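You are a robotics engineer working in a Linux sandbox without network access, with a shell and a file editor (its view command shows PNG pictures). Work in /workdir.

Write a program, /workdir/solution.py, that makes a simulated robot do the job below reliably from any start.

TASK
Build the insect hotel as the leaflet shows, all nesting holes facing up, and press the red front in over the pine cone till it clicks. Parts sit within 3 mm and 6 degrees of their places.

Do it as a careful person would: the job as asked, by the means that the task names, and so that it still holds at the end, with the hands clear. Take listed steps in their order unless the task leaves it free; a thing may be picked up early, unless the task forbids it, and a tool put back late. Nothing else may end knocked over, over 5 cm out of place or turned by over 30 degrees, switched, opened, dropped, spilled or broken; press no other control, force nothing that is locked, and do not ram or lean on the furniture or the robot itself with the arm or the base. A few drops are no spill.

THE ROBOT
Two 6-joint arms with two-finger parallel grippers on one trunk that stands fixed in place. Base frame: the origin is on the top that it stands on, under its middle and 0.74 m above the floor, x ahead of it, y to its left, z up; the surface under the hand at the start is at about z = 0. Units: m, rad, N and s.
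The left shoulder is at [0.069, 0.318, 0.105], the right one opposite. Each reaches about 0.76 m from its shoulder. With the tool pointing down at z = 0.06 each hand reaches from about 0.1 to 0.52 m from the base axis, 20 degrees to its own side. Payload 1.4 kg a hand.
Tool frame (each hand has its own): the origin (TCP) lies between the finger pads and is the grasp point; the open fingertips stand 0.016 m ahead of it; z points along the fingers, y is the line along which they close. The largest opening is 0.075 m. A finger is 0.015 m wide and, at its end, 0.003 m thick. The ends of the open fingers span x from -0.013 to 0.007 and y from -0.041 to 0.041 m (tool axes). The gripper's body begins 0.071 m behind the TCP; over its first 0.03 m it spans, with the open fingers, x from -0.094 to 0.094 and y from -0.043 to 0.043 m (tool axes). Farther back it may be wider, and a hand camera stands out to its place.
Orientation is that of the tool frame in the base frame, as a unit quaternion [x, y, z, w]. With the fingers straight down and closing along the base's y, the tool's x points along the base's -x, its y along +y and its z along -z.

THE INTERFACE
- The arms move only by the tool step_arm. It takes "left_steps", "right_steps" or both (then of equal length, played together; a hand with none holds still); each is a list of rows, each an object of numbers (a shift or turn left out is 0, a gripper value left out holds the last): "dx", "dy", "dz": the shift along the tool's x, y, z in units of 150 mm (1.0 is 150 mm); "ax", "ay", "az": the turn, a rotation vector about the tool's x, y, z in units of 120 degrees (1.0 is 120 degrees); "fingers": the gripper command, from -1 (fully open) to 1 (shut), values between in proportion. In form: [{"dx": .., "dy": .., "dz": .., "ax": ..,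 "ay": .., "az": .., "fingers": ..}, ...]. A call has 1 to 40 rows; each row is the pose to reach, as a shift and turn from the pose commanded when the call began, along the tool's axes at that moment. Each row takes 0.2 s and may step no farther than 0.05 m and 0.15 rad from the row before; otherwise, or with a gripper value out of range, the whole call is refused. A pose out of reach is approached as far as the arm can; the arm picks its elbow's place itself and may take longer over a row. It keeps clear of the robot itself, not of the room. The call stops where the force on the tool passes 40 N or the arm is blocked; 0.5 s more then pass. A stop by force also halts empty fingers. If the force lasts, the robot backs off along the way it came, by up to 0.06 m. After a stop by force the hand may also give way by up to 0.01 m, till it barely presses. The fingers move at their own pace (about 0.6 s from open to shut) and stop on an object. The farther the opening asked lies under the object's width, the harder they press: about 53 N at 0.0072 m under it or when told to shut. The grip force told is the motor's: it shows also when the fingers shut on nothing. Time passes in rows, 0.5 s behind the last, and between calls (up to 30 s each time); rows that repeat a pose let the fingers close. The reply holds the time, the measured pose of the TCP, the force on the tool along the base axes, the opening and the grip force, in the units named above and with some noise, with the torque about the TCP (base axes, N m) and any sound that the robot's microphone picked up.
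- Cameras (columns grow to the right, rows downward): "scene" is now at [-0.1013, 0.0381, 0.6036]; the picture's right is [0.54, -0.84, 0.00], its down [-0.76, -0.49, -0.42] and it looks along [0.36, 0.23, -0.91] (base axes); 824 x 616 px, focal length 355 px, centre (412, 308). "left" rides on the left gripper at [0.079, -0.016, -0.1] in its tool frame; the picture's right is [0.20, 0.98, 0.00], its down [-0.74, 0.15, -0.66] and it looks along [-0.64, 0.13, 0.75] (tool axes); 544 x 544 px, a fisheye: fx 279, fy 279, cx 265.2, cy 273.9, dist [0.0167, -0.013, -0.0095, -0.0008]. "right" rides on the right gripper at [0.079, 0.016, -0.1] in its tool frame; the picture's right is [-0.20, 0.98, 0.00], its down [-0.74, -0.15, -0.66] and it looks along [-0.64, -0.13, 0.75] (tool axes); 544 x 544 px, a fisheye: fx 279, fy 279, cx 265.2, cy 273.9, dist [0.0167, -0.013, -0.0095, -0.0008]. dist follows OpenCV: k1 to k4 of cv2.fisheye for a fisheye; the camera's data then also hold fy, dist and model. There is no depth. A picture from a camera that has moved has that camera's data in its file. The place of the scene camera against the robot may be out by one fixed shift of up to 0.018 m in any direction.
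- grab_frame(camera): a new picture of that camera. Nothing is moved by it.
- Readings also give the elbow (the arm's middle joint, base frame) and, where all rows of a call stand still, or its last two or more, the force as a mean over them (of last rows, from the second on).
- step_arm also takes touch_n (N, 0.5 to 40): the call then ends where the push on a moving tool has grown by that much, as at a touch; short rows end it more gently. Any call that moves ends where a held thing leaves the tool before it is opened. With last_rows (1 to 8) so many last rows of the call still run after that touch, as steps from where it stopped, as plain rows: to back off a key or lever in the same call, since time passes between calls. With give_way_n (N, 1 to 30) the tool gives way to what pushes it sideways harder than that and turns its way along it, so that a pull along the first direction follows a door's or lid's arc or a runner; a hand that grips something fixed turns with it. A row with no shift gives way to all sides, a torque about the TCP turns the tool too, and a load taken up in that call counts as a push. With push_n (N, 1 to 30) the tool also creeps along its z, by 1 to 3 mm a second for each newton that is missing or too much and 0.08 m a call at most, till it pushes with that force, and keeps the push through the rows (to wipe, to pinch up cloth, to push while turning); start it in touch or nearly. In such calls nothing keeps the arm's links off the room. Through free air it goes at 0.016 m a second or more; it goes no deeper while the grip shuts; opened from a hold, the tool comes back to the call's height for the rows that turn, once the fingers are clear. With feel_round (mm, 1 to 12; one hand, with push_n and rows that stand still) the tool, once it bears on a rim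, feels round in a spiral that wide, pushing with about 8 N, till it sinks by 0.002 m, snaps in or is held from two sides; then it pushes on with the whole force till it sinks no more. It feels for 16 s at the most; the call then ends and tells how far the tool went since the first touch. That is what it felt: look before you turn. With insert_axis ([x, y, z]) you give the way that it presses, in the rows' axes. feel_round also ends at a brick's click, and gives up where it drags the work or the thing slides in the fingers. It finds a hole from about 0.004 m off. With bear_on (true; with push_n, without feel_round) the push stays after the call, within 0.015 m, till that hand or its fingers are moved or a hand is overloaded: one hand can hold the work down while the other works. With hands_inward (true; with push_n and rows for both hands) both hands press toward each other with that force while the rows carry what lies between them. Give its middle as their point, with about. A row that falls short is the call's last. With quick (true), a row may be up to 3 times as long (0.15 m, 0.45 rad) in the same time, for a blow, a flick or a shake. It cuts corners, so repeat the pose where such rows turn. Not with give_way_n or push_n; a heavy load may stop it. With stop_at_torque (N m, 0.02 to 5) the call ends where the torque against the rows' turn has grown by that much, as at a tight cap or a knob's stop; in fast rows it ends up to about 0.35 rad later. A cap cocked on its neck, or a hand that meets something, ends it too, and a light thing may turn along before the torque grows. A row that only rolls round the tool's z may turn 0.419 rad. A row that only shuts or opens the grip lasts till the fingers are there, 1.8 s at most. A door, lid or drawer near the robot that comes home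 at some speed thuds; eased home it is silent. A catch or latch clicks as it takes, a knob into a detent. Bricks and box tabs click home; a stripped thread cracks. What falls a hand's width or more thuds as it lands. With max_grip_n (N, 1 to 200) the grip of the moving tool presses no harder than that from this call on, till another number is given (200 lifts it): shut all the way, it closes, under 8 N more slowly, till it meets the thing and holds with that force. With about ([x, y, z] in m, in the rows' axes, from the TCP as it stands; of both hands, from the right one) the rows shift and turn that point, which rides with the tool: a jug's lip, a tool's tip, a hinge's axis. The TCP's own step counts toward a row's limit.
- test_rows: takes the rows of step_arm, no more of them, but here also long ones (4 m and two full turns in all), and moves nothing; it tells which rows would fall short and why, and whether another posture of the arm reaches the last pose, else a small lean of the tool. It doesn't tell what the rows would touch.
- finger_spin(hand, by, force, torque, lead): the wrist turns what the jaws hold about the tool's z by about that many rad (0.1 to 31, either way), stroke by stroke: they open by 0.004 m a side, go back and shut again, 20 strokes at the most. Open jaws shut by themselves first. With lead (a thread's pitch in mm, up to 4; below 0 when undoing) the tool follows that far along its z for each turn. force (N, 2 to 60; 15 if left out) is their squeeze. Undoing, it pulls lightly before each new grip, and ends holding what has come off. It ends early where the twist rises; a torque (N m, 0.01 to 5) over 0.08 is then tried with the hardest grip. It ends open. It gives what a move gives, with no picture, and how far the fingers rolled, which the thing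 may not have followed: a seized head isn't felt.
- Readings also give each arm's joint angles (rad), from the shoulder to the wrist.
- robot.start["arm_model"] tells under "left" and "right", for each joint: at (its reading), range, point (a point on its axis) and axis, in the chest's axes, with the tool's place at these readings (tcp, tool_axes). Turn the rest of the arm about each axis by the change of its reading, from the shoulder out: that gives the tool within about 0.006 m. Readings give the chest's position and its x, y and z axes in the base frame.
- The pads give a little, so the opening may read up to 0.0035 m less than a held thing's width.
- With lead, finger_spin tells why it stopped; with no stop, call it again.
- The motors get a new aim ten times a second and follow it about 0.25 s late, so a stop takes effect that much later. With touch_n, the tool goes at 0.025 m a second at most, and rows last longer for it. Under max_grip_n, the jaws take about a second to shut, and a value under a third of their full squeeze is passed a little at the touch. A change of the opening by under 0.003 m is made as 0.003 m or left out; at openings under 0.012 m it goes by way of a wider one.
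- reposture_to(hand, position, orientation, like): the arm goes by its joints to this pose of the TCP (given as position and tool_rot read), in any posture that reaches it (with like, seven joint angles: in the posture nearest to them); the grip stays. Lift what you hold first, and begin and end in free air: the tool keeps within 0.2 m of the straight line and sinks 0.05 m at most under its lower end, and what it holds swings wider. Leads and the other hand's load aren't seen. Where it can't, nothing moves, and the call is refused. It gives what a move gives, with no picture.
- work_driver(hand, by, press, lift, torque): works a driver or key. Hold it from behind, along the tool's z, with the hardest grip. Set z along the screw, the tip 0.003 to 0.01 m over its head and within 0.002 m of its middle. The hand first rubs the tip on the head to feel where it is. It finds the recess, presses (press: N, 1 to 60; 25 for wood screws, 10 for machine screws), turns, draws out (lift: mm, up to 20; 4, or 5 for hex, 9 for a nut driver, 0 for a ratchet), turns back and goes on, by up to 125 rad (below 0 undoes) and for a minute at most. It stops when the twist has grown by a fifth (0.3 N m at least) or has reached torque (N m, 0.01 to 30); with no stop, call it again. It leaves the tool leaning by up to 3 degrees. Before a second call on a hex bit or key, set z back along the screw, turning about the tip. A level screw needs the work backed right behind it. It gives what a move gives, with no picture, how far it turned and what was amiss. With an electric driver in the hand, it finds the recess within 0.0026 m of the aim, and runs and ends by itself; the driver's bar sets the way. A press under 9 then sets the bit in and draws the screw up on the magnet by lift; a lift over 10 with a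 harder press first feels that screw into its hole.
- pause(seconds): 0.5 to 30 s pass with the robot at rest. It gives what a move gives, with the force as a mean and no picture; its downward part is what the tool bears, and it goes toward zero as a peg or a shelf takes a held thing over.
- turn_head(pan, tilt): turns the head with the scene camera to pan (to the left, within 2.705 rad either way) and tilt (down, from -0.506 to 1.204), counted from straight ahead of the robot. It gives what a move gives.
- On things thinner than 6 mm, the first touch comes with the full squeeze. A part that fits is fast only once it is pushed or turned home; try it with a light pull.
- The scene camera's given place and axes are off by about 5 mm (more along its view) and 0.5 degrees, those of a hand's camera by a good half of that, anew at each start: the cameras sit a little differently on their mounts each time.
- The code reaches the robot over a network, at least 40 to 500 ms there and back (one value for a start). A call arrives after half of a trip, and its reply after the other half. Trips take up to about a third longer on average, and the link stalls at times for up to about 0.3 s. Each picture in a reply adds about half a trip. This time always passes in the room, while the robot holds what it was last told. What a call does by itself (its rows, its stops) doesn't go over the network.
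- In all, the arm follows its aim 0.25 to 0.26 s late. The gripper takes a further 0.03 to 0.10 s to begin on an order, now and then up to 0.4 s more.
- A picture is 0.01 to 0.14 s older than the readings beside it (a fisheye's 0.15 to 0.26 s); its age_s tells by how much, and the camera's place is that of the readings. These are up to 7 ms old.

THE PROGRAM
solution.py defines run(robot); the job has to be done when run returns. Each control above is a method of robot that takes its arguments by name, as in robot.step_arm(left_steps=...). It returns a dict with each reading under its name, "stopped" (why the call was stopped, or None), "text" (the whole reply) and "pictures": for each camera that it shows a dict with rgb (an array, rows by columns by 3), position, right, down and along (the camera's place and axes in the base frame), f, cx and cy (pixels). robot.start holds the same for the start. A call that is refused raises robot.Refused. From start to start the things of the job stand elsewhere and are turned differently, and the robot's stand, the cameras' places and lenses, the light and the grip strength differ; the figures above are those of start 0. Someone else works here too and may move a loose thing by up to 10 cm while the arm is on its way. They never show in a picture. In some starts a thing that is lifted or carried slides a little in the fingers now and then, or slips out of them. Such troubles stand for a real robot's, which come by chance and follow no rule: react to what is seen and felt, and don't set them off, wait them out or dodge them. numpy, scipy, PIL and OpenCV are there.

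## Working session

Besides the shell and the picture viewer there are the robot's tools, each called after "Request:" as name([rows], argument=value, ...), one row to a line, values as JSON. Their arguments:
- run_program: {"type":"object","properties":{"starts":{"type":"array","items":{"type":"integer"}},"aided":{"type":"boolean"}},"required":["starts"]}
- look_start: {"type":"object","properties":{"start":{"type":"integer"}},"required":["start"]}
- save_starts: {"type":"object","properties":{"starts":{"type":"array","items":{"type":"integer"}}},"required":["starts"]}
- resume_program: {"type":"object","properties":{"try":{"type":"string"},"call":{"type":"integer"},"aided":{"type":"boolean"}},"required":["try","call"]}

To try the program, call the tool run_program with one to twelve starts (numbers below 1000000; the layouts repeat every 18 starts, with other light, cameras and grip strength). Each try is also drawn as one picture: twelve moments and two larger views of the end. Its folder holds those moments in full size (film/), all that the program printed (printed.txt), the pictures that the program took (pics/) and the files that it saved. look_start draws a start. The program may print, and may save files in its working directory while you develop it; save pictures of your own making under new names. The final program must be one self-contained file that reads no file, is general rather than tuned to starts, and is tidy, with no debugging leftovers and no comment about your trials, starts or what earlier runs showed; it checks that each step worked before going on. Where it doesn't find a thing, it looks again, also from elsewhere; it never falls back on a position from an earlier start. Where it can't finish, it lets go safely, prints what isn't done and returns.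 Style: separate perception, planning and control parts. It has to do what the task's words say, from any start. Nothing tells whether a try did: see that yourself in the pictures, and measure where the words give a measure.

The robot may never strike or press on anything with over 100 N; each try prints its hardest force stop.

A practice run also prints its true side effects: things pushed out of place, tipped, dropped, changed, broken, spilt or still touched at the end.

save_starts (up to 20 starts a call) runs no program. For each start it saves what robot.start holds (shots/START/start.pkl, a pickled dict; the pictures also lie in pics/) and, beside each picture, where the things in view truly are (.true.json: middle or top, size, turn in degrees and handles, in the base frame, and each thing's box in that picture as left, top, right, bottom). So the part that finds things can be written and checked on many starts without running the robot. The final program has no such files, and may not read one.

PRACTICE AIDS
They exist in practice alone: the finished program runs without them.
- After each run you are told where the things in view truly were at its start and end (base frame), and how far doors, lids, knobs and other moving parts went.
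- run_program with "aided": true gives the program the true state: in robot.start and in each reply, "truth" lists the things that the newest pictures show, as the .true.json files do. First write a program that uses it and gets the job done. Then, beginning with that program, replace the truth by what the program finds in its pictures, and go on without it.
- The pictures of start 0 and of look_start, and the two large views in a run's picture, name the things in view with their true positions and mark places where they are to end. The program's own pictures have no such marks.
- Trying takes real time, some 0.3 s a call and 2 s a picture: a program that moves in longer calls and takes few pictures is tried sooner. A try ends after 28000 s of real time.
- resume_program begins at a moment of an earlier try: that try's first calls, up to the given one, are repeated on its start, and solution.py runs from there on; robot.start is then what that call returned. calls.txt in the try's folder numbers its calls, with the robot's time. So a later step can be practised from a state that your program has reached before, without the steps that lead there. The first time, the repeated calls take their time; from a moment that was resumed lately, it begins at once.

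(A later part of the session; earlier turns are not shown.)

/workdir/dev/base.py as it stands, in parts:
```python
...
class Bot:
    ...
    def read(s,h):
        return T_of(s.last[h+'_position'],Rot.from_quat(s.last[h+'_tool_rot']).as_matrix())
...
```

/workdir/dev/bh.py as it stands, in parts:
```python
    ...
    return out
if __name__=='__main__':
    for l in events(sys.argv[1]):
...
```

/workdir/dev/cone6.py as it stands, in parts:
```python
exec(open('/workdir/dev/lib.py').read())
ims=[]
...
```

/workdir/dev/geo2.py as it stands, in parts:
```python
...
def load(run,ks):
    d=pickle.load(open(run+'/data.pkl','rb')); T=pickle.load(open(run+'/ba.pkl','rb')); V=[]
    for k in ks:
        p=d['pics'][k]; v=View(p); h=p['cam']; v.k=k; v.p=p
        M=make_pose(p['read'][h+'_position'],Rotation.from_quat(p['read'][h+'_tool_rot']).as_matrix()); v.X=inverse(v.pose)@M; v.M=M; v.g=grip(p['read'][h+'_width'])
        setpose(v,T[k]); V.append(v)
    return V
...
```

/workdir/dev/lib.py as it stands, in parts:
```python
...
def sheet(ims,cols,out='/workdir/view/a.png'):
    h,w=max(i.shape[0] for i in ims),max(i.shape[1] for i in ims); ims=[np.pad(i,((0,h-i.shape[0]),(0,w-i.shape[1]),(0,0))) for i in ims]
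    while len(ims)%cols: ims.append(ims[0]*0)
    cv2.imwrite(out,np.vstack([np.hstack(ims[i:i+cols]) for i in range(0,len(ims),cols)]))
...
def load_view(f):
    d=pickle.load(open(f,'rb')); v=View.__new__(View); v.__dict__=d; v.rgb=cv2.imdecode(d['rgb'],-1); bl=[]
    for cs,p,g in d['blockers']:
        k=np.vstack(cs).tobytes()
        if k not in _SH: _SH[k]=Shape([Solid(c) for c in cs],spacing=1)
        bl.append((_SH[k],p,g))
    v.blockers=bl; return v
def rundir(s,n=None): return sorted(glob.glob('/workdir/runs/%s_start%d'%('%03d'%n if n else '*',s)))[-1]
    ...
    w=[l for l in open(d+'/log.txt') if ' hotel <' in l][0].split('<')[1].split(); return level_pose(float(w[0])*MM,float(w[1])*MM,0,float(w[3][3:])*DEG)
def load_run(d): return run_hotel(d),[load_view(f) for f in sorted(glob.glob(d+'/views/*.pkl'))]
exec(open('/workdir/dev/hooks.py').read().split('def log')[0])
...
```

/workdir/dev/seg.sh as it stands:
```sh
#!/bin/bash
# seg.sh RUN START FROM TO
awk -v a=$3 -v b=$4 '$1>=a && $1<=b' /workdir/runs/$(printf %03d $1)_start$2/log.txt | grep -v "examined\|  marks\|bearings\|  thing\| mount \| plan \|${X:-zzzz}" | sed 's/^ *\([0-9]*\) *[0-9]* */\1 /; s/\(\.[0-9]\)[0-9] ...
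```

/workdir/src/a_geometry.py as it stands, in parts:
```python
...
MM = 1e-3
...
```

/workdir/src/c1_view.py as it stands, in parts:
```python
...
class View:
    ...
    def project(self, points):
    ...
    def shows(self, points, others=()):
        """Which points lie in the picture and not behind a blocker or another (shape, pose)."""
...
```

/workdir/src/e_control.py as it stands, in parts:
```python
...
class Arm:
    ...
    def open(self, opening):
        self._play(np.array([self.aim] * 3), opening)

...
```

```bash
cd /workdir; cat src/c4_finder.py src/c3_scene.py
```

```text
def best_views(views, shape, pose, others, count=4):
    """The views that show a shape best, from different sides."""
    points = apply(pose, shape.points[::1 + len(shape.points) // 20])
    sights = np.array([view.eye for view in views]) - pose[:3, 3]
    merits = np.array([view.shows(points, others).mean() ** 2 * view.focal[0] for view in views])
    merits *= (0.5 + unit(sights)[:, 2]) / np.linalg.norm(sights, axis=1)
    chosen = []
    while len(chosen) < count and merits.max() > 40:
        chosen.append(views[merits.argmax()])
        merits *= np.minimum(1, np.linalg.norm(unit(sights) - unit(sights[merits.argmax()]), axis=1) / 0.7)
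    return chosen


def tints_within(kind, pose, views, others):
    """The tints that the views show where a part in this pose would be."""
    points = apply(pose, kind.inside)
    return np.vstack([view.tints(points[view.shows(points, others)]) for view in views])


def shows_marks(kind, pose, views, others):
    """Whether the holes or the key are where this pose has them: 1 or more if surely so, -1 or less if surely not."""
    clear = []
    for view in views:
        sight = apply(inverse(pose), view.eye) - kind.marks[0].mean(axis=0)
        slant = unit(sight) @ kind.marked_face
        clearness = slant * view.focal[0] / np.linalg.norm(sight) * MM
        if slant > 0.4 and clearness > 0.5 and view.shows(apply(pose, kind.marks[0]), others).mean() > 0.45:
            clear.append((clearness, view))
    verdict = 0.0
    for clearness, view in sorted(clear, key=lambda item: -item[0])[:3]:
        fit = Fit(kind.shape, pose, [view], spread(3 * MM, 0.02), 6, others)
        dark, light = (view.colours(points[view.shows(points, others)])
                       for points in (apply(fit.pose, marks) for marks in kind.marks))
        if fit.support > 0.45 and len(dark) > 1 and len(light) > 2:
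            contrast = 1 - np.median(dark[:, 0]) / max(light[:, 0].min(), 1e-3)
            is_plain = contrast < 0.15 and has_colour(tints_of(light), kind.colour).mean() > 0.5
            log("    marks", kind.name, pose, clearness, contrast, is_plain)  # dev
            verdict += clearness * (2 if contrast > 0.3 else -min(clearness, 1) * is_plain)
    return verdict


def right_way_round(verdicts, lead=1.0):
    """Which of a part's lookalike poses these verdicts on its marks single out, or None."""
    second, best = np.argsort(verdicts)[-2:]
    return best if verdicts[best] >= 1 or verdicts[second] <= -lead < verdicts[best] else None


def fit_cone(scene, place, views, others):
    """The best fit of the pine cone near a place. It is nearly a ball, so every way of lying is tried."""
    edged, fits = [view.for_edges_of(CONE) for view in views], []
    for rest in CONE.rests:
        height = scene.ground(place[None])[0] - apply(rest, CONE.shape.corners)[:, 2].min()
        for yaw in np.arange(0, 1 if rest is UPRIGHT else 360, 45) * DEG:
            prior = spread((6 * MM, 6 * MM, 0.5 * MM), (0.005, 0.005, 0.3))
            fits.append(search(CONE.shape, level_pose(*place[:2], height, yaw) @ rest, edged, prior, others, 1, 400))
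        if fits[0].support > 0.53:
            break
    return max(fits, key=lambda fit: fit.support + 0.04 * (fit is fits[0]))


class Finder:
    """Finds parts in a set of views: colours that agree from all sides propose places, edges confirm them."""

    CORNER, CELL, CELLS = np.array([-0.27, -0.62, 0.004]), np.array([0.007, 0.007, 0.012]), (80, 178, 8)
    RESTING, LEANING = spread((7 * MM, 7 * MM, 0.3 * MM), (0.005, 0.005, 0.1)), spread(6 * MM, 0.17)

    def __init__(self, scene, views):
        self.scene, self.views = scene, views
        self.points = apply(scene.jig, self.CORNER + self.CELL * np.indices(self.CELLS).reshape(3, -1).T)
        self.samples = []
        for view in views:
            cells = np.flatnonzero(np.linalg.norm(self.points - view.eye, axis=1) < (2 if view.fisheye is None else 0.42))
            cells = cells[view.shows(self.points[cells], [(HOTEL_BULK, scene.hotel)])]
            x, y, z = unit(view.eye - self.points[cells]).T
            sides = np.where(z > 0.9, 6, np.round(np.arctan2(y, x) * 3 / np.pi) % 6).astype(np.uint8)
            self.samples.append((sides, cells.astype(np.int32), view.tints(self.points[cells]).astype(np.float16)))

    def _agreement(self, kind):
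        """For each cell of the room, the share of the sides from which it shows the colour of such a part."""
        seen, matched = np.zeros((2, 7, len(self.points)), np.float32)
        for sides, cells, tints in self.samples:
            seen[sides, cells] += 1
            matched[sides, cells] += likeness(tints.astype(np.float32), kind)
        agreement = (matched / seen.clip(1)).sum(axis=0) / ((seen > 0).sum(axis=0) + 0.3)
        likely = np.flatnonzero(agreement > 0.3)
        agreement[likely[self.scene.occupied(self.points[likely], -2 * MM)]] = 0.2
        return agreement.reshape(self.CELLS)

    def _proposals(self, kind):
        """Poses at rest in which the part would fill cells of its colour, the best first."""
        agreement = self._agreement(kind)

        def at(points):
            cells = (apply(inverse(self.scene.jig), points) - self.CORNER) / self.CELL
            return ndimage.map_coordinates(agreement, np.moveaxis(cells, -1, 0), order=1, mode="nearest")

        poses, scores = [], []
        around = apply(turn(2, np.arange(4) * np.pi / 2), [[kind.shape.radius / 5, 0, 0]])[:, 0]
        for rest in kind.rests:
            places = self.points[::self.CELLS[2]].copy()
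            places[:, 2] = self.scene.ground(places) - apply(rest, kind.shape.corners)[:, 2].min()
            places = places[at(places[:, None] + around).max(axis=1) > 0.47]
            for yaw in np.arange(0, kind.period(rest), min(15 * DEG, 7 * MM / kind.shape.radius)):
                poses.append(nudged(turn(2, yaw) @ rest, np.hstack([places, 0 * places])))
                scores.append(at(apply(poses[-1], kind.inside)).mean(axis=1))
        poses, scores = np.concatenate(poses), np.concatenate(scores)
        return poses[np.argsort(-scores)[:np.count_nonzero(scores > 0.42)]]

    def _examine(self, kind, poses):
        """The best fit that starts from any of these neighbouring proposals, and its merit."""
        others = self.scene.shapes()
        views = best_views(self.views, kind.shape, poses[0], others)
        if not views:
            return poses[0], 0.0
        edged = [view.for_edges_of(kind) for view in views]
        fits = [fit_cone(self.scene, poses[0, :3, 3], views, others)] if kind is CONE else []
        while len(poses) and len(fits) < 4 and kind is not CONE:
            fits.append(search(kind.shape, poses[0], edged, self.RESTING, others, tries=1, samples=500))
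            poses = poses[kind.mismatch(poses, poses[0]) > 16 * MM]
        fit = max(fits, key=lambda fit: fit.support)
        slope = self.scene.slope(fit.pose[:3, 3], kind.shape.radius)
        if not kind.scaly and (fit.support < 0.75 if slope.any() else 0.35 < fit.support < 0.5):
            fits = [Fit(kind.shape, other.pose, edged, self.LEANING, 12, others) for other in fits]
            best = max(fits, key=lambda other: other.support)
            tipped = nudged(fit.pose, np.outer([0.2, 0.4], [0, 0, 0.01, *unit(np.cross(slope, [0, 0, 1]))]))
            fits += [search(kind.shape, start, edged, self.LEANING, others, 2, 2000) for start in (best.pose, *tipped)
                     if best.support < 0.7]
            fit = max([fit] + fits, key=lambda other: other.support + 0.06 * (other is fit))
        purity = likeness(tints_within(kind, fit.pose, views, others), kind)
        solid = has_colour(tints_within(kind, fit.pose, self.views, others), ANY_PART)
        if not len(purity):
            return fit.pose, 0.0
        log("  examined", kind.name, fit.pose, fit.support, purity.mean(), solid.mean())  # dev
        merit = fit.support * min(1.0, purity.mean() / 0.65) * min(1.0, solid.mean() / 0.9)
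        return fit.pose, merit * (1.0 if len(views) > 1 else 0.48)

    def _accept(self, kind, pose):
        """Takes a part into the scene, unless something else is known to be in its place."""
        if self.scene.missing(kind) and self.scene.occupied(apply(pose, kind.inside), 1 * MM).mean() < 0.1:
            self.scene.things.append(Thing(kind, pose))

    def find(self, kind):
        """Adds to the scene what it finds of the missing parts of this kind. Returns places that deserve a closer look."""
        poses, doubtful = self._proposals(kind), []
        for _ in range(2 * self.scene.missing(kind) + 8):
            if not len(poses) or not self.scene.missing(kind):
                break
            near = np.linalg.norm(poses[:, :2, 3] - poses[0, :2, 3], axis=1) < 20 * MM
            pose, merit = self._examine(kind, poses[near])
            poses = poses[~near]
            if merit > 0.48:
                inside = kind.shape.distance(apply(inverse(pose) @ poses, kind.inside[:12])) < 4 * MM
                poses = poses[~inside.any(axis=1)]
            if merit > 0.6:
                self._accept(kind, pose)
            elif merit > 0.25:
                doubtful.append((merit, pose))
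        doubtful.sort(key=lambda item: -item[0])
        for merit, pose in doubtful:
            if merit > 0.48:
                self._accept(kind, pose)
        return [pose[:3, 3] for merit, pose in doubtful if merit <= 0.48 and self.scene.missing(kind)]


class Thing:
    """One part. `seat` is set once it sits in the hotel, `ends_known` once it is clear which way round it is."""

    def __init__(self, kind, pose):
        self.kind, self.pose = kind, pose
        self.seat, self.troubles = None, 0
        self.ends_known = kind.marks is None and (kind is not CONE or pose[2, 2] > 0.9)

    def turn_right_way_round(self, views, others, lead=1.0):
        """Settles where the holes or the key are, if the views tell. Returns the verdict on each lookalike pose."""
        poses = self.pose @ self.kind.lookalikes
        verdicts = np.array([shows_marks(self.kind, pose, views, others) for pose in poses])
        best = right_way_round(verdicts, lead)
        if best is not None:
            views = best_views(views, self.kind.shape, poses[best], others)
            self.pose = Fit(self.kind.shape, poses[best], views, spread(2 * MM, 0.02), 6, others).pose
            self.ends_known = True
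        return verdicts

    @property
    def position(self):
        return self.pose[:3, 3]

    @property
    def corners(self):
        return apply(self.pose, self.kind.shape.corners)


class Scene:
    """All that is known about what stands where."""

    ROBOT = [box((-130, 30), (-32, 32), (0, 750)), turned_body([(60, 0), (60, 60)])]
    ROBOT += [turned_body([(46, 0), (46, 140)], (60, y)) for y in (-300, 300)]
    ROBOT += [box((22, 98), (y - 102, y + 102), (0, 12)) for y in (-300, 300)]

    def __init__(self, hotel):
        self.jig = self.hotel = hotel
        self.robot = np.eye(4)
        self.things = []

    def move_hotel(self, pose):
        for thing in self.things:
            if thing.seat:
                thing.pose = pose @ inverse(self.hotel) @ thing.pose
        self.hotel = pose

    def shapes(self, without=None):
        return [(HOTEL, self.hotel)] + [(thing.kind.shape, thing.pose) for thing in self.things if thing is not without]

    def bodies(self, without=None):
        """The corners of each convex body that an arm must keep off."""
        groups = [(self.ROBOT, self.robot), (TRAY.solids + BACKDROP, self.jig)]
        groups += [(shape.solids, pose) for shape, pose in self.shapes(without)]
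        return [apply(pose, solid.corners) for solids, pose in groups for solid in solids]

    def occupied(self, points, depth):
        """Which points lie this deep in something."""
        shapes = [(HOTEL_BULK, self.hotel), (TRAY, self.jig), *self.shapes()[1:]]
        return np.any([shape.distance(apply(inverse(pose), points)) < -depth for shape, pose in shapes], axis=0)

    def off_the_mat(self, points):
        """How far the points lie beside the mat; negative over it."""
        local, corners = apply(inverse(self.jig), points)[..., :2], TRAY.solids[0].corners[:, :2]
        return np.maximum(corners.min(axis=0) - local, local - corners.max(axis=0)).max(axis=-1)

    def ground(self, points):
        """The height of table, mat, rack or stands under these points."""
        local, heights = apply(inverse(self.jig), points)[..., :2], np.zeros(points.shape[:-1])
        for solid in TRAY.solids:
            low, high = solid.corners.min(axis=0), solid.corners.max(axis=0)
            heights[np.all((local > low[:2]) & (local < high[:2]), axis=-1)] = high[2]
        return heights

    def slope(self, point, radius):
        """A level vector toward where the ground around the point is higher; zero if it is even."""
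        ring = apply(turn(2, np.arange(24) * 15 * DEG), [[1.0, 0, 0]])[:, 0]
        return (self.ground(point + radius * ring) @ ring).round(6)

    def is_at_the_hotel(self, thing):
        """Whether the part is in the hotel, on it, or where a roof board is to go."""
        x, y, _ = apply(inverse(self.hotel), thing.position)
        return HOTEL_BULK.distance(np.array([x, y, 0.03])) < (25 if x > GABLE_BASE * MM else 10) * MM

    def sits_well(self, thing, pose):
        """Whether a part in this pose would be in its seat."""
        error = inverse(self.hotel @ thing.seat.pose) @ pose
        return np.linalg.norm(error[:2, 3]) < thing.seat.slack and error[2, 3] < 4 * MM and error[2, 2] > np.cos(8 * DEG)

    def empty_seats(self):
        return [seat for seat in SEATS if not any(thing.seat is seat for thing in self.things)]

    def loose(self, kind=None):
        return [thing for thing in self.things if not thing.seat and kind in (None, thing.kind)]

    def missing(self, kind):
        return sum(seat.kind is kind for seat in SEATS) - sum(thing.kind is kind for thing in self.things)


def grid(xs, ys, step):
    """Points at z = 0 that fill a rectangle."""
    return np.stack(np.meshgrid(np.arange(*xs, step), np.arange(*ys, step), [0.0]), axis=-1).reshape(-1, 3)


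def table_colours(view, points):
    """The colours with which these points of the table show."""
    pixels = view.project(points[view.shows(points)]).astype(int)
    return view.rgb[pixels[:, 1], pixels[:, 0]].astype(float)


def white_of(colours):
    """The bare table's colour, from samples of which some lie in shadow or on other things."""
    colours = colours[colours.min(axis=1) >= np.percentile(colours.min(axis=1), 40)] + 1
    return np.median(colours / colours[:, 1:2], axis=0) * np.median(colours[:, 1])


def find_hotel(view):
    """The hotel's pose on the table as the scene camera shows it, or None."""
    view.white = white_of(table_colours(view, grid((0.05, 0.16), (-0.2, 0.2), 0.01)))
    places = grid((0.15, 0.55), (-0.5, 0.5), 0.01)
    inside = grid((-0.06, 0.1), (-0.08, 0.09), 0.02) + [0, 0, 0.045]
    wooden = has_colour(view.tints(places[:, None] + inside), HOTEL_COLOUR).mean(axis=1)
    for _ in range(4):
        place = places[(wooden >= wooden.max() - 0.03) & (np.linalg.norm(places - places[wooden.argmax()], axis=1) < 0.08)]
        fit = search(HOTEL, make_pose(place.mean(axis=0)), [view], spread((0.02, 0.02, 0.01), (0.01, 0.01, 0.12)), tries=10)
        if fit.support > 0.5:
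            return level_pose(*fit.pose[:2, 3], 0, yaw_of(fit.pose))
        wooden[np.linalg.norm(places - place.mean(axis=0), axis=1) < 0.1] = 0
    return None


def find_mount(views, opening, mount):
    """A hand camera's pose in the tool's axes, from where the fingers show in its views."""
    views = [copy.copy(view) for view in views]
    for view in views:
        view.pose, view.blockers = mount, [(FINGER_RAIL, np.eye(4), 0.0)]
    fingers = Shape(finger_solids(opening, FINGER_LOOKS), spacing=2 * MM)
    return inverse(search(fingers, np.eye(4), views, spread(3 * MM, 0.005), tries=4).pose) @ mount


def arm_blockers(arm, camera):
    """The parts of an arm, as things that stand in a camera's way."""
    frames, gripper = arm.model.frames(arm.angles), gripper_shape(round(arm.opening, 3))
    blockers = [(shape, frames[joint], 5 * MM) for joint, shape in ARM_LINKS]
    if camera == arm.hand:
        return blockers + [(gripper, frames[-1], 1.5 * MM)]
    return blockers + [(gripper, frames[-1], 3 * MM), (CAMERA_MAST, frames[-1], 5 * MM)]
```

```bash
cd /workdir; cat > dev/near.py <<'E'
# near.py RUN START x y z CALL_FROM CALL_TO [N] : crops of the views that show a point best
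exec(open('/workdir/dev/lib.py').read())
def crops(run,s,p,lo,hi,N=4,size=330,half=.11):
    d=rundir(s,run); out=[]
    for f in sorted(glob.glob(d+'/views/*.pkl')):
        c=pickle.load(open(f,'rb'))['call']
        if c<lo: continue
        if c>hi: break
        v=load_view(f)
        if v.shows(p[None]).all(): out.append((v.focal[0]/np.linalg.norm(v.eye-p),v))
    ims=[]
    for m,v in sorted(out,key=lambda o:-o[0])[:N]:
        u=v.project(p[None])[0]; k=size/(2*half*m)
        im=cv2.warpAffine(v.rgb[...,::-1],np.array([[k,0,size/2-k*u[0]],[0,k,size/2-k*u[1]]]),(size,size),flags=cv2.INTER_CUBIC); im=np.ascontiguousarray(im)
        cv2.putText(im,'%d v%d c%d'%(s,v.n,v.call),(3,14),0,.5,(255,0,0),1); ims.append(im)
    return ims+[np.zeros((size,size,3),np.uint8)]*(N-len(ims))
if __name__=='__main__':
    ims=[]
    for a in sys.argv[1:]:
        r,s,x,y,z,lo,hi=map(int,a.split(',')); ims+=crops(r,s,np.array([x,y,z])*MM,lo,hi,3)
    sheet(ims,6 if len(ims)>9 else 3)
E
python dev/near.py 24,57,400,-95,20,77,90 24,57,460,-295,50,98,125 24,54,248,-40,52,456,470 24,54,153,139,23,634,660 24,60,394,-503,30,224,260 24,62,456,-203,40,262,300 24,58,297,610,11,553,570 24,58,87,611,40,597,615
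```

```text
(no output)
```

View /workdir/view/a.png

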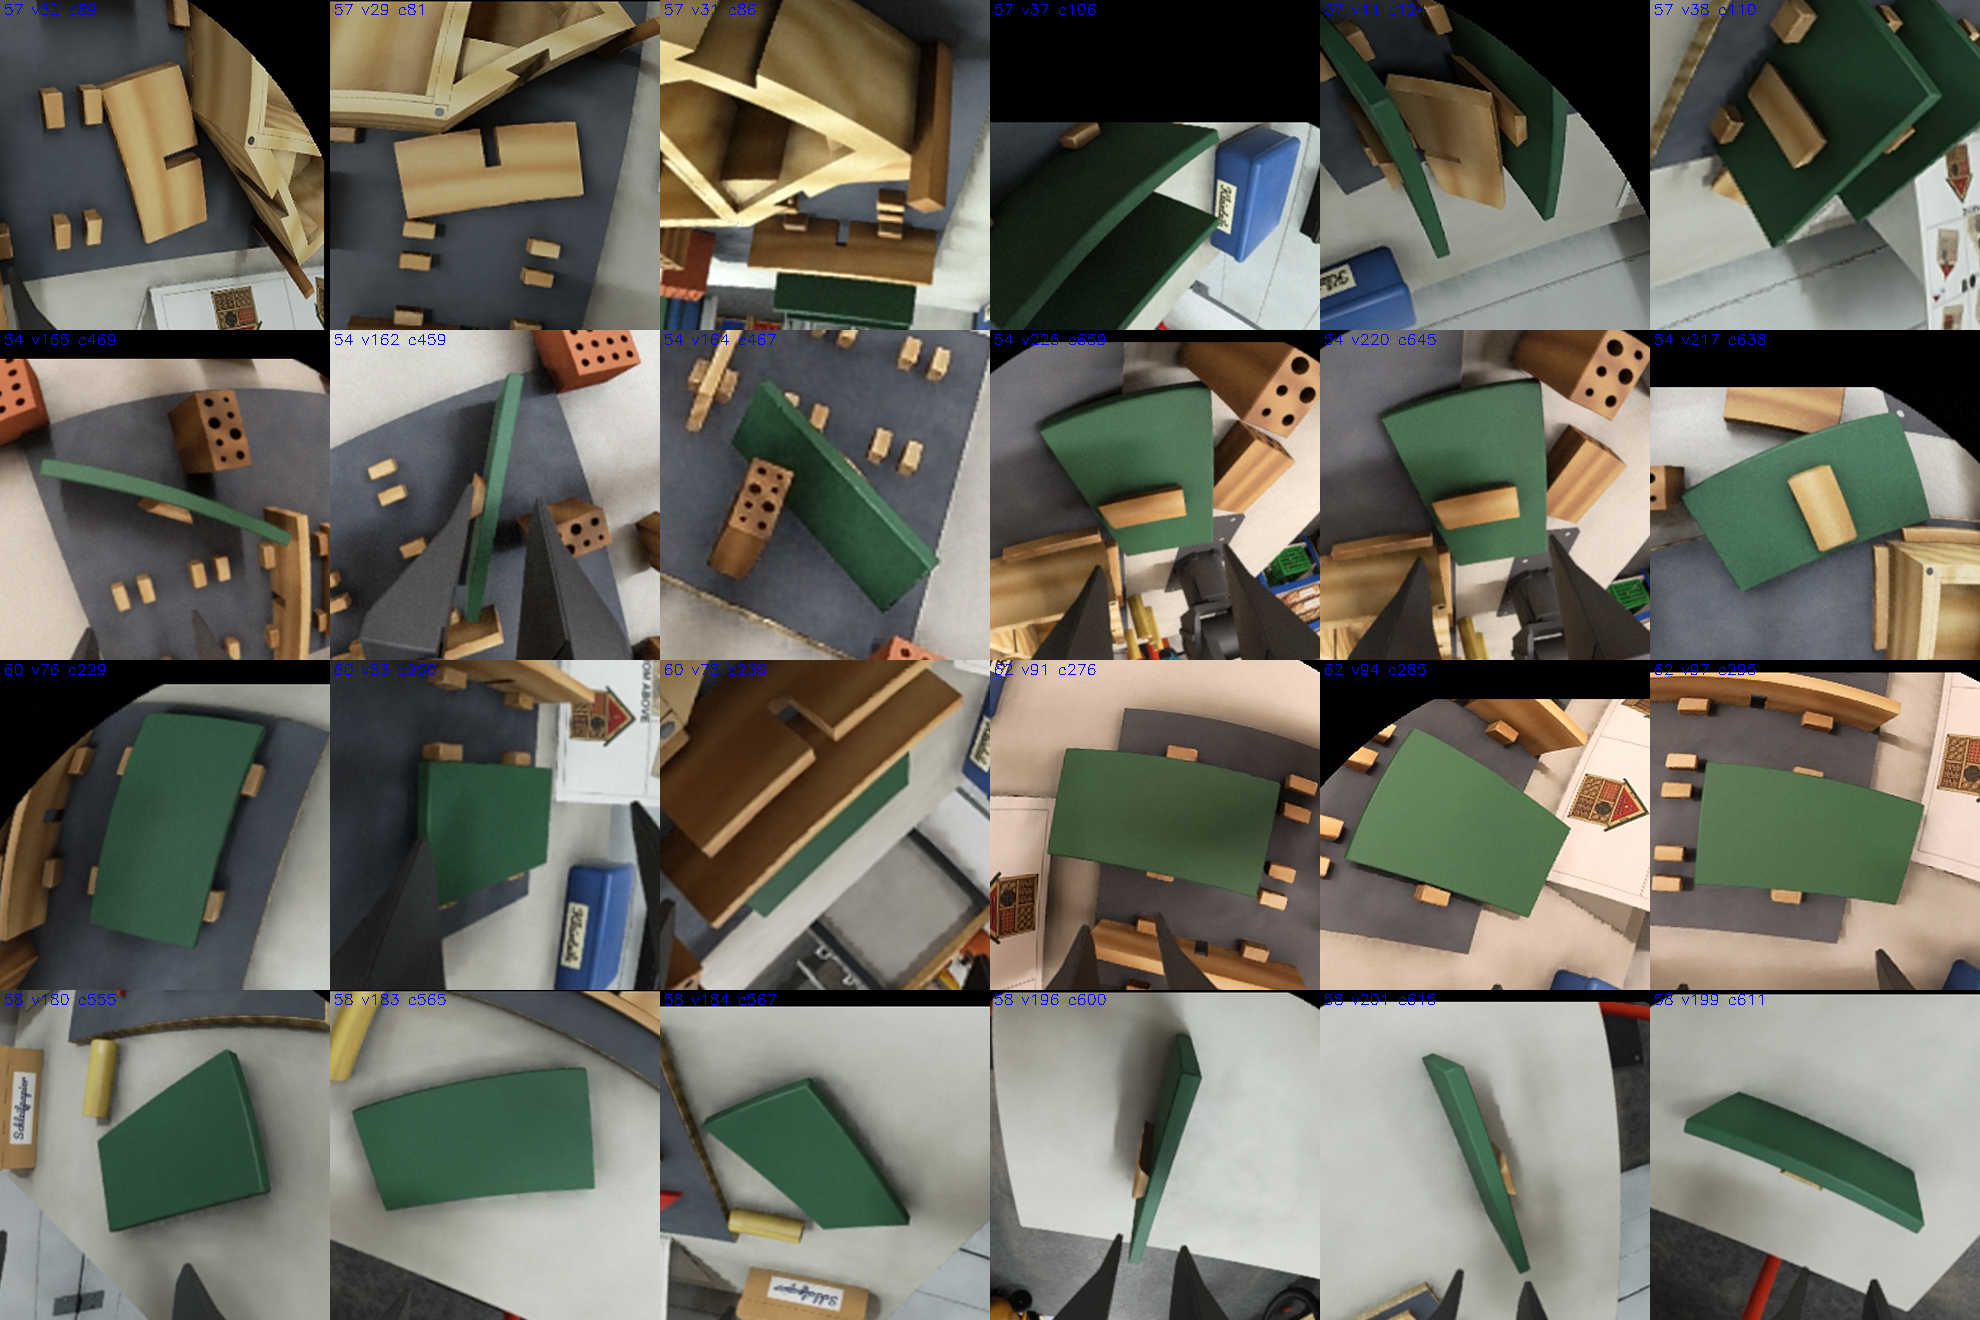

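```bash
cd /workdir; sed -n '/^class Kind/,$p' src/b_kit.py; grep -n -A12 "^TRAY" src/b_kit.py; grep -n -B1 -A8 "^def board\|^BOARD_SHAPE\|^def divider" src/b_kit.py | head -40
```

```text
class Kind:
    """A sort of part. In its own axes z is up as it sits in the hotel.

    `colour` is a range of hue (degrees) and the least saturation, `turns` the number of its
    symmetries about z, `rests` the ways in which it can lie. Each of its `grips` is a closing axis,
    the width across it, the point to pinch, a cost and the number of turns of the hand; the tool may
    come from any side. It is carried with a light `squeeze`, so that it isn't flung if it slips.
    `clarity` is the share of its outline that a picture should confirm.
    """

    def __init__(self, name, shape, colour, turns, rests, grips, weight=0.3, squeeze=10, clarity=0.65, scaly=False,
                 first_pitch=0, marks=None, marked_face=(0, 0, 1), lookalikes=(UPRIGHT, UPSIDE_DOWN)):
        self.name, self.shape, self.colour, self.rests, self.squeeze = name, shape, colour, rests, squeeze
        self.weight, self.clarity, self.round = weight, clarity, turns > 2
        self.symmetries = turn(2, np.arange(turns) * 2 * np.pi / turns)
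        self.bottom, self.top = shape.corners[:, 2].min(), shape.corners[:, 2].max()
        points = np.random.default_rng(0).uniform(shape.corners.min(axis=0), shape.corners.max(axis=0), (4000, 3))
        points = points[shape.distance(points) < -2.2 * MM]
        self.inside = points[spread_out(points, 0, 30)]
        self.scaly, self.marks = scaly, marks and [MM * np.array(points) for points in marks]
        self.marked_face, self.lookalikes = marked_face, np.array(lookalikes)
        pitches = np.arange(first_pitch, 360, 10) * DEG
        closing = {0: turn(2, np.pi / 2), 1: np.eye(4), 2: turn(0, np.pi / 2)}
        grasps = [(make_pose(MM * np.array(point)) @ closing[axis] @ turn(2, yaw) @ turn(1, np.pi - pitch) @ inverse(PINCH),
                   width * MM, cost)
                  for axis, width, point, cost, yaws in grips
                  for yaw in np.arange(yaws) * 2 * np.pi / yaws for pitch in pitches]
        points = np.vstack([shape.points, points[:800]])
        grasps = [grasp for grasp in grasps if self._fits_the_hand(points, *grasp[:2])]
        self.grasps, self.widths, self.grasp_costs = (np.array(column) for column in zip(*grasps))
        self.at_thin_edge = (self.widths < 9 * MM) & (shape.distance(apply(self.grasps, [[0, 0, -3 * MM]])[:, 0]) > 0)

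    def period(self, rest):
        """The turn about the vertical after which the part, resting so, has the same outline."""
        return 2 * np.pi / len(self.symmetries) if abs(rest[2, 2]) > 0.5 else np.pi * (1 if len(self.shape.solids) == 1 else 2)

    def mismatch(self, poses, reference):
        """Roughly how far the part's outline in these poses lies from that in the reference pose."""
        distance, angle = gap(poses, reference)
        return distance + self.shape.radius * angle

    def _fits_the_hand(self, points, grasp, width):
        points = apply(inverse(grasp), points)
        off_axis = (grasp @ PINCH)[0, 3]
        if self.round and off_axis > MM and grasp[0, 2] > -0.6:
            return False
        return (min(solid.distance(points).min() for solid in (PALM, CAMERA_BOX)) > 8 * MM
                and gripper_shape(round(width + 2 * MM, 3)).distance(points).min() > 0)


def block_shape(xs, ys, holes):
    return Shape([box((-xs / 2, xs / 2), (-ys / 2, ys / 2), (-34, 34))], holes)


def divider_kind(name, length, notch):
    """A divider with its notch in the upper (1) or the lower (-1) half."""
    solids = [box((-length / 2, length / 2), (-4.7, 4.7), (-26 * notch, 0))]
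    solids += [box((5 * side, length / 2 * side), (-4.7, 4.7), (0, 26 * notch)) for side in SIDES]
    grips = [(1, 9.4, (x, 0, 10), abs(x) / 60, 1) for x in ((-20, 20, -42, 42) if notch > 0 else (0, -55, 55))]
    grips += [(2, 52, (x, 7, 0), 1, 2) for x in (-20, 20)]
    return Kind(name, Shape(solids), (24, 48, 0.17), 2, [UPRIGHT, ON_ITS_FACE, ON_ITS_SIDE], grips, squeeze=14)


def front_shape():
    slots = [(-20, -40, 40), (-9, 13, 34.8), (-9, -34.8, -13), (16.8, -10.8, 10.8)]
    return Shape([prism([(-29, -70), (-29, 70), (41, 0)], -2, 2), prism([(-21, -51), (-21, 51), (30, 0)], -4.7, 0),
                  turned_body([(8, 2), (8, 18)], sides=16)] + [box((x - 1.8, x + 1.8), ys, (0, 2.05)) for x, *ys in slots])


def board_shape():
    return Shape([box((-72.5, 72.5), (-4.3, 4.3), (-39.5, 39.5)),
                  prism([(-9.75, -4.3), (9.75, -4.3), (-13.25, -11.3), (13.25, -11.3)], -31.5, 20)])


BLOCK_HOLES = [(x * side, -5.5 * side, 34, radius) for side in SIDES
               for x, radius in ((-17, 2.6), (-4, 3.6), (8, 2.1), (18, 1.7))]
BRICK_HOLES = [(11.6 * (i - 1.5), 11.6 * (j - 2.5), 34, 2.75) for i in range(4) for j in range(6)]

TUBE = Kind("bamboo tube", Shape([turned_body([(11.8, -34), (11.8, 34)])], [(0, 0, 34, 6.8)]),
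            (39, 64, 0.27), 24, [UPRIGHT, ON_ITS_SIDE],
            [(1, 24, (0, 0, 28), 0, 1)] + [(1, 24, (x, 0, 23 * end), x * x / 60, 2) for x in (4, 7) for end in SIDES]
            + [(2, 68, (2, 0, 0), 2, 2)], squeeze=8,
            marks=[[(radius * np.cos(a), radius * np.sin(a), 34) for a in np.arange(12) * 30 * DEG] for radius in (2, 9)])
BLOCK = Kind("drilled block", block_shape(49, 24, BLOCK_HOLES), (21, 36, 0.27), 2, [UPRIGHT, ON_ITS_SIDE, ON_ITS_FACE],
             [(0, 49, (0, 0, 28), 0, 1), (1, 24, (0, 0, 28), 0, 1)] + [(0, 49, (0, 4, z), 0.3, 2) for z in (22, -22)]
             + [(1, 24, (12 * side, 0, z), 0.4, 1) for side in SIDES for z in (22, -18)] + [(2, 68, (0, 4, 0), 1, 2)],
             marks=[[hole[:3] for hole in BLOCK_HOLES if hole[3] > 2.5], [(x, 0, 34) for x in (-21, -11, 11, 21)]])
BRICK = Kind("nesting brick", block_shape(49, 73, BRICK_HOLES), (10, 23, 0.3), 2, [UPRIGHT, ON_ITS_SIDE, ON_ITS_FACE],
             [(0, 49, (0, 0, 27), 0, 1), (0, 49, (0, 0, 14), 0.3, 1), (2, 68, (0, 0, 0), 1, 2)]
             + [(0, 49, (0, 16 * side, 16), 0.4, 1) for side in SIDES],
             marks=[[hole[:3] for hole in BRICK_HOLES], [(11.6 * i, 11.6 * j, 34) for i in range(-1, 2) for j in range(-2, 3)]],
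             lookalikes=turn(0, np.arange(4) * np.pi / 2), weight=3.2, squeeze=30)
BUNDLE = Kind("reed bundle", Shape([turned_body([(23.5, -34), (23.5, 34)])]), (35, 58, 0.25), 24,
              [UPRIGHT, ON_ITS_SIDE], [(1, 47.5, (0, 0, 27), 0, 1), (1, 47.5, (0, 0, -15), 0.3, 1)], clarity=0.43)
CONE = Kind("pine cone",
            Shape([turned_body([(10, -20.5), (19.3, -14), (21, -4), (18.3, 6), (13.3, 15), (7.7, 20.5)], sides=16)]),
            (10, 38, 0.18), 24, [UPRIGHT, turn(1, 73 * DEG), turn(1, 113 * DEG)], [(1, 41, (0, 0, 0), 0, 1)],
            scaly=True, first_pitch=5)
SHORT_DIVIDER, LONG_DIVIDER = divider_kind("short divider", 117, 1), divider_kind("long divider", 165, -1)
FRONT = Kind("red front", front_shape(), (-16, 9, 0.4), 1, [UPRIGHT], [(1, 16, (0, 0, 15), 0, 12)])
BOARD = Kind("roof board", board_shape(), (80, 170, 0.2), 1, [UPRIGHT, turn(0, -np.pi / 2), turn(0, np.pi / 2)],
             [(1, 8.6, (x, 0, z), abs(x) / 80, 2) for x, z in ((0, 34), (-35, 28), (35, 28))]
             + [(1, 8.6, (x * side, 0, z), 5, 2) for x, z in ((64, 34), (40, -34)) for side in SIDES]
             + [(0, 26.5, (0, -16, -3), 1, 2), (2, 51.5, (0, -14, -5.75), 1, 2)], squeeze=14, clarity=0.45,
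             marks=[[(x * side, y, z) for side in SIDES for z in (-10, 0, 10)] for x, y in ((45, -4.3), (5, -11.3))],
             marked_face=(0, -1, 0), lookalikes=(UPRIGHT, turn(2, np.pi)))
KINDS = [FRONT, BOARD, BRICK, LONG_DIVIDER, SHORT_DIVIDER, BUNDLE, TUBE, BLOCK, CONE]


class Seat:
    """A part's place in the hotel and the way into it.

    The fits are tighter than the arm is exact, so each way in leads a corner of the part (`lead`,
    in the part's axes) into the opening and then slides it along walls or neighbours, against which
    the soft arm gives way. A step of `way` is that corner's shift in x and y, its height over the
    rim, and the part's lean toward x and y and its turn, in degrees. The part ends `depth` under
    the rim; where the fingers find no room it may be let go up to `drop` higher. It may be off by
    `slack` as long as it lacks the neighbours that will push it into place. `hand` is the tool's
    orientation where only one lets the fingers in.
    """

    def __init__(self, kind, x, y, way, lead=None, yaw=0, depth=RIM - FLOOR, drop=0, slack=4.5, hand=None):
        self.kind, self.depth, self.drop, self.slack, self.hand = kind, depth * MM, drop * MM, slack * MM, hand
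        self.lead = make_pose(MM * np.array(lead)) if lead else shift(z=kind.bottom)
        self.pose = level_pose(x * MM, y * MM, (RIM - depth) * MM - self.lead[2, 3], yaw * DEG)
        self.way = np.array([self.step(*step) for step in way])
        self.above = shift(z=20 * MM) @ self.way[0]
        self.home = self.step(way[-1][0] / 2, way[-1][1] / 2, -depth)

    def step(self, x, y, height, lean_x=0, lean_y=0, yaw=0):
        change = [x * MM, y * MM, height * MM + self.depth, -lean_y * DEG, lean_x * DEG, yaw * DEG]
        return self.pose @ nudged(self.lead, change) @ inverse(self.lead)


def divider_seat(kind, length, yaw):
    """One end, turned so that an edge leads, slides along the wall into its groove. Then the other end seeks its own."""
    way = [(9, -4, 4, -7, 0, 10), (9, -4, -5, -7, 0, 10), (-2, -4, -5, -7, 0, 10), (-2, 7, -5, -7, 0, 10),
           (-7, 2, -5, -7, 0, 6), (-7, -3, -5, -6), (-6, 0, -5, 1), (-6, 0, -5, 1, 0, 3.5), (-6, 0, -5, 1, 0, -3.5),
           (-5, 0, -7, 1), (-3, 3 if yaw else -3, -16)]
    return Seat(kind, 0, 0, way, (-length / 2, 0, -26), yaw)


def corner_tube_seat(far, left):
    way = [(-3 * far, -19 * left, 5), (-3 * far, -19 * left, -12), (2 * far, -14 * left, -12),
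           (3 * far, 4 * left, -14)]
    return Seat(TUBE, -29.85 + 12.55 * far, 41.85 + 24.75 * left, way, drop=20)


def block_seat(place):
    """Each block but the first comes in along the one before it, with its lower edge against it."""
    aside, lean = (-5, 3) if place else (5, 0)
    way = [(4, 5, 4, -11, lean), (4, aside, 4, -11, lean), (4, aside, -5, -11, lean), (-7, aside, -5, -11, lean),
           (-5, aside, -15, 0, lean), (-2, -4, -15)]
    return Seat(BLOCK, -29.85, -66.6 + 24.5 * place, way, (-24.5, 0, -34), drop=20)


def board_seat(side):
    """The board finds the roof wall and the ridge post, then its key slides over into the groove."""
    eave = -side
    way = [(4 * eave, 6, 3.5), (-5 * eave, -5, 3.5), (-4 * eave, -4, -3, 8 * eave), (9 * eave, -5, -3, 8 * eave),
           (6 * eave, -5, -8), (0, -3, -16)]
    return Seat(BOARD, *along_roof(side, DOVETAIL, -4.5), way, (13 * eave, -11, -31.5), -90 + 45 * side)


SEATS = [
    divider_seat(SHORT_DIVIDER, 117, 0),
    divider_seat(LONG_DIVIDER, 165, 90),
    *[corner_tube_seat(far, left) for left in SIDES for far in SIDES],
    Seat(TUBE, -42.4, 41.85, [(12.5, 0, 5), (12.5, 0, -12), (-4, 0, -14)], drop=20),
    Seat(TUBE, -17.3, 41.85, [(13, 0, 5), (-5, 0, 5), (-4, 0, -14)], drop=20),
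    *[block_seat(place) for place in range(3)],
    Seat(BRICK, 29.85, 41.85,
         [(4, -4, 4, -12, 9), (4, -4, -6, -12, 9), (-8, 4, -6, -12, 9), (-5, 8, -6, -12, 9), (-7, 7, -8, -3, 2), (-4, 4, -16)],
         (-24.5, 36.5, -34), drop=20),
    Seat(BUNDLE, 29.85, -29.4, [(6, -5, 4, -15), (6, -5, -8, -15), (-4, -5, -8, -15), (-5, -5, -16), (0, 5, -16)],
         (-23.5, 0, -34), drop=20),
    Seat(TUBE, 17.3, -66.6, [(3, -6, 5), (3, 3, 5), (3, 3, -12), (-4, -4, -14)], drop=20),
    Seat(TUBE, 42.4, -66.6, [(6, -6, 5), (-5, 5, 5), (-5, 5, -12), (0, -4, -14)], drop=20),
    Seat(CONE, 96, 0, [(0, 0, 5), (0, 0, -14)], drop=13, slack=3.5, hand=turn(1, 155 * DEG)),
    Seat(FRONT, 96.3, 0, [(-5, 0, 4, 10), (-5, 0, -4, 10), (6, 4, -4, 10), (7, -4, -4, 10), (7, 0, -4, 8),
                          (7, 0, -4, 2, 0, 1.5), (7, 0, -4, -1, 0, -1.5), (4, 0, -5)], (41, 0, -2), depth=3.3),
    board_seat(1),
    board_seat(-1),
]
144-
145:def divider_kind(name, length, notch):
146-    """A divider with its notch in the upper (1) or the lower (-1) half."""
147-    solids = [box((-length / 2, length / 2), (-4.7, 4.7), (-26 * notch, 0))]
148-    solids += [box((5 * side, length / 2 * side), (-4.7, 4.7), (0, 26 * notch)) for side in SIDES]
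149-    grips = [(1, 9.4, (x, 0, 10), abs(x) / 60, 1) for x in ((-20, 20, -42, 42) if notch > 0 else (0, -55, 55))]
150-    grips += [(2, 52, (x, 7, 0), 1, 2) for x in (-20, 20)]
151-    return Kind(name, Shape(solids), (24, 48, 0.17), 2, [UPRIGHT, ON_ITS_FACE, ON_ITS_SIDE], grips, squeeze=14)
152-
153-
--
159-
160:def board_shape():
161-    return Shape([box((-72.5, 72.5), (-4.3, 4.3), (-39.5, 39.5)),
162-                  prism([(-9.75, -4.3), (9.75, -4.3), (-13.25, -11.3), (13.25, -11.3)], -31.5, 20)])
163-
164-
165-BLOCK_HOLES = [(x * side, -5.5 * side, 34, radius) for side in SIDES
166-               for x, radius in ((-17, 2.6), (-4, 3.6), (8, 2.1), (18, 1.7))]
167-BRICK_HOLES = [(11.6 * (i - 1.5), 11.6 * (j - 2.5), 34, 2.75) for i in range(4) for j in range(6)]
168-
--
224-
225:def divider_seat(kind, length, yaw):
226-    """One end, turned so that an edge leads, slides along the wall into its groove. Then the other end seeks its own."""
227-    way = [(9, -4, 4, -7, 0, 10), (9, -4, -5, -7, 0, 10), (-2, -4, -5, -7, 0, 10), (-2, 7, -5, -7, 0, 10),
228-           (-7, 2, -5, -7, 0, 6), (-7, -3, -5, -6), (-6, 0, -5, 1), (-6, 0, -5, 1, 0, 3.5), (-6, 0, -5, 1, 0, -3.5),
229-           (-5, 0, -7, 1), (-3, 3 if yaw else -3, -16)]
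230-    return Seat(kind, 0, 0, way, (-length / 2, 0, -26), yaw)
231-
232-
233-def corner_tube_seat(far, left):
--
246-
247:def board_seat(side):
248-    """The board finds the roof wall and the ridge post, then its key slides over into the groove."""
249-    eave = -side
250-    way = [(4 * eave, 6, 3.5), (-5 * eave, -5, 3.5), (-4 * eave, -4, -3, 8 * eave), (9 * eave, -5, -3, 8 * eave),
251-           (6 * eave, -5, -8), (0, -3, -16)]
252-    return Seat(BOARD, *along_roof(side, DOVETAIL, -4.5), way, (13 * eave, -11, -31.5), -90 + 45 * side)
```

```bash
cd /workdir; for a in "54 438 470" "54 657 700" "58 553 612" "60 247 275" "62 281 316"; do echo "== $a"; W=135 dev/seg.sh 24 $a | grep -E "closely|at grasp|shut|in hand|marks roof|ends|put down|!" | head -16; done
```

```text
== 54 438 470
442 closely roof board <375.1 91.6 67.2 yaw-163.5 lean16.5,-73.5 LYING> 0.7 1 [-1.8 -0.7 -0.7 -38.6 -9.8 4.3] 158
445 at grasp [-0.3 0.0 -0.0] 
446 shut 25.6 26.5 [-0.5 -0.2 0.1 -1.7 -3.8 10.3]
448 in hand 0.656 119 [0.4 -0.1 -0.4 2.4 24.4 -5.2] 160
451 in hand 0.692 121 [-0.5 0.2 -0.4 0.4 -14.7 3.7] 161
453 put down [-0.2 -0.6 0.3 3.3 3.3 -4.5]
459 closely roof board <252.4 -41.3 51.5 yaw59.8 lean-0.6,0.1> 0.751 1 [1.3 0.9 0.0 -1.4 -10.1 -3.3] 162
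462 at grasp [0.0 1.0 -0.2] 
463 shut 15.5 8.6 [0.3 0.6 -1.9 3.8 -2.8 -4.0]
== 54 657 700
659 closely roof board <155.4 138.7 22.8 yaw106.5 lean-70.4,-16.3 LYING> 0.702 1 [2.7 -0.6 -0.3 -7.2 1.6 -5.4] 226
662 at grasp [0.0 -0.3 -0.9] 
663 shut 59 51.5 [-0.3 -0.2 -1.2 -0.1 0.6 -0.4]
678 closely roof board <151.6 140.8 22.7 yaw-74.5 lean71.3,15.0 LYING> 0.699 1 [0.4 0.8 -0.1 -15.4 -11.2 -0.6] 232
682 at grasp [0.6 0.1 6.1] T [0.1 -0.6 0.8] tilt 80
683 shut 0 51.5 [0.3 0.8 4.9 4.5 -8.2 0.6]
697 closely roof board <148.6 142.6 22.4 yaw-76.7 lean73.3,13.0 LYING> 0.697 1 [-0.8 0.8 -0.1 -11.2 0.9 1.3] 238
700 at grasp [0.5 0.9 5.8] T [1.1 -1.4 1.1] tilt 80
== 58 553 612
555 closely roof board <297.8 611.1 12.2 yaw-149.0 lean-31.0,59.0 LYING> 0.849 1 [0.8 1.4 0.9 4.2 -9.8 18.0] 180
558 at grasp [1.0 -0.0 1.0] 
559 shut 0 8.6 [1.6 -2.1 -2.4 -0.3 0.0 2.1]
571 closely roof board <313.5 605.1 12.2 yaw-146.1 lean-33.9,56.1 LYING> 0.871 1 [-1.0 -0.8 -0.0 -8.5 -4.0 2.5] 186
582 closely roof board <313.4 605.3 12.1 yaw-146.1 lean-33.9,56.1 LYING> 0.855 1 [-0.0 0.1 -0.1 -0.5 -1.1 -0.8] 192
587 at grasp [-1.9 3.4 1.8] 
588 shut 8.5 8.6 [1.8 -0.3 0.3 -6.9 -13.2 1.6]
590 in hand 0.817 174 [7.4 -3.0 9.0 81.8 33.4 -43.2] 194
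592 in hand 0.864 173 [-0.1 0.6 0.2 -14.7 -5.0 2.9] 195
594 put down [1.7 -0.2 0.7 -2.4 1.5 -2.0]
600 closely roof board <86.1 609.7 38.4 yaw179.6 lean0.6,-0.1> 0.646 1 [-1.0 -0.9 -1.1 1.6 11.2 -7.3] 196
604 at grasp [-1.0 -0.4 -0.7] 
605 shut 15.8 8.6 [-0.9 -0.7 -1.9 -2.0 3.6 -1.7]
== 60 247 275
250 closely roof board <395.7 -502.0 30.2 yaw-179.8 lean-0.2,89.7 LYING> 0.767 1 [1.3 1.1 0.1 21.7 -7.7 3.8] 83
256 at grasp [-1.9 6.1 -6.3] 
257 shut 0 8.6 [-6.5 10.8 -26.7 1.2 64.5 16.9]
269 closely roof board <404.2 -521.7 30.0 yaw165.3 lean14.7,75.3 LYING> 0.644 1 [-0.6 -0.4 -0.9 -8.1 2.6 -10.0] 89
273 at grasp [-0.3 1.7 -3.6] 
274 shut 8.3 8.6 [-0.6 2.1 -5.3 -1.3 8.7 -4.1]
== 62 281 316
285 closely roof board <451.3 -211.2 45.8 yaw-178.1 lean-2.2,83.3 LYING> 0.506 0.967 [-4.9 -7.8 4.4 83.3 -43.5 2.5] 94
288 at grasp [0.7 0.4 -3.0] T [4.1 3.3 -10.4] tilt 99
289 shut 0 8.6 [2.1 0.8 -2.9 0.8 1.0 -3.0]
305 closely roof board <457.5 -206.9 33.6 yaw-177.4 lean-1.8,80.8 LYING> 0.822 1 [0.4 2.5 -0.7 -2.0 0.5 10.0] 100
311 at grasp [1.2 -1.2 0.1] T [3.0 -2.9 0.8] tilt 99
312 shut 8.4 8.6 [1.2 -1.0 -2.2 3.2 10.7 -9.9]
314 in hand 0.934 30 [0.5 -0.4 -2.4 2.1 -41.8 0.6] 102
315 ! right 35 stopped: stopped in row 6 (right hand): the held thing left the tool; the commanded pose is now the measured one
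```

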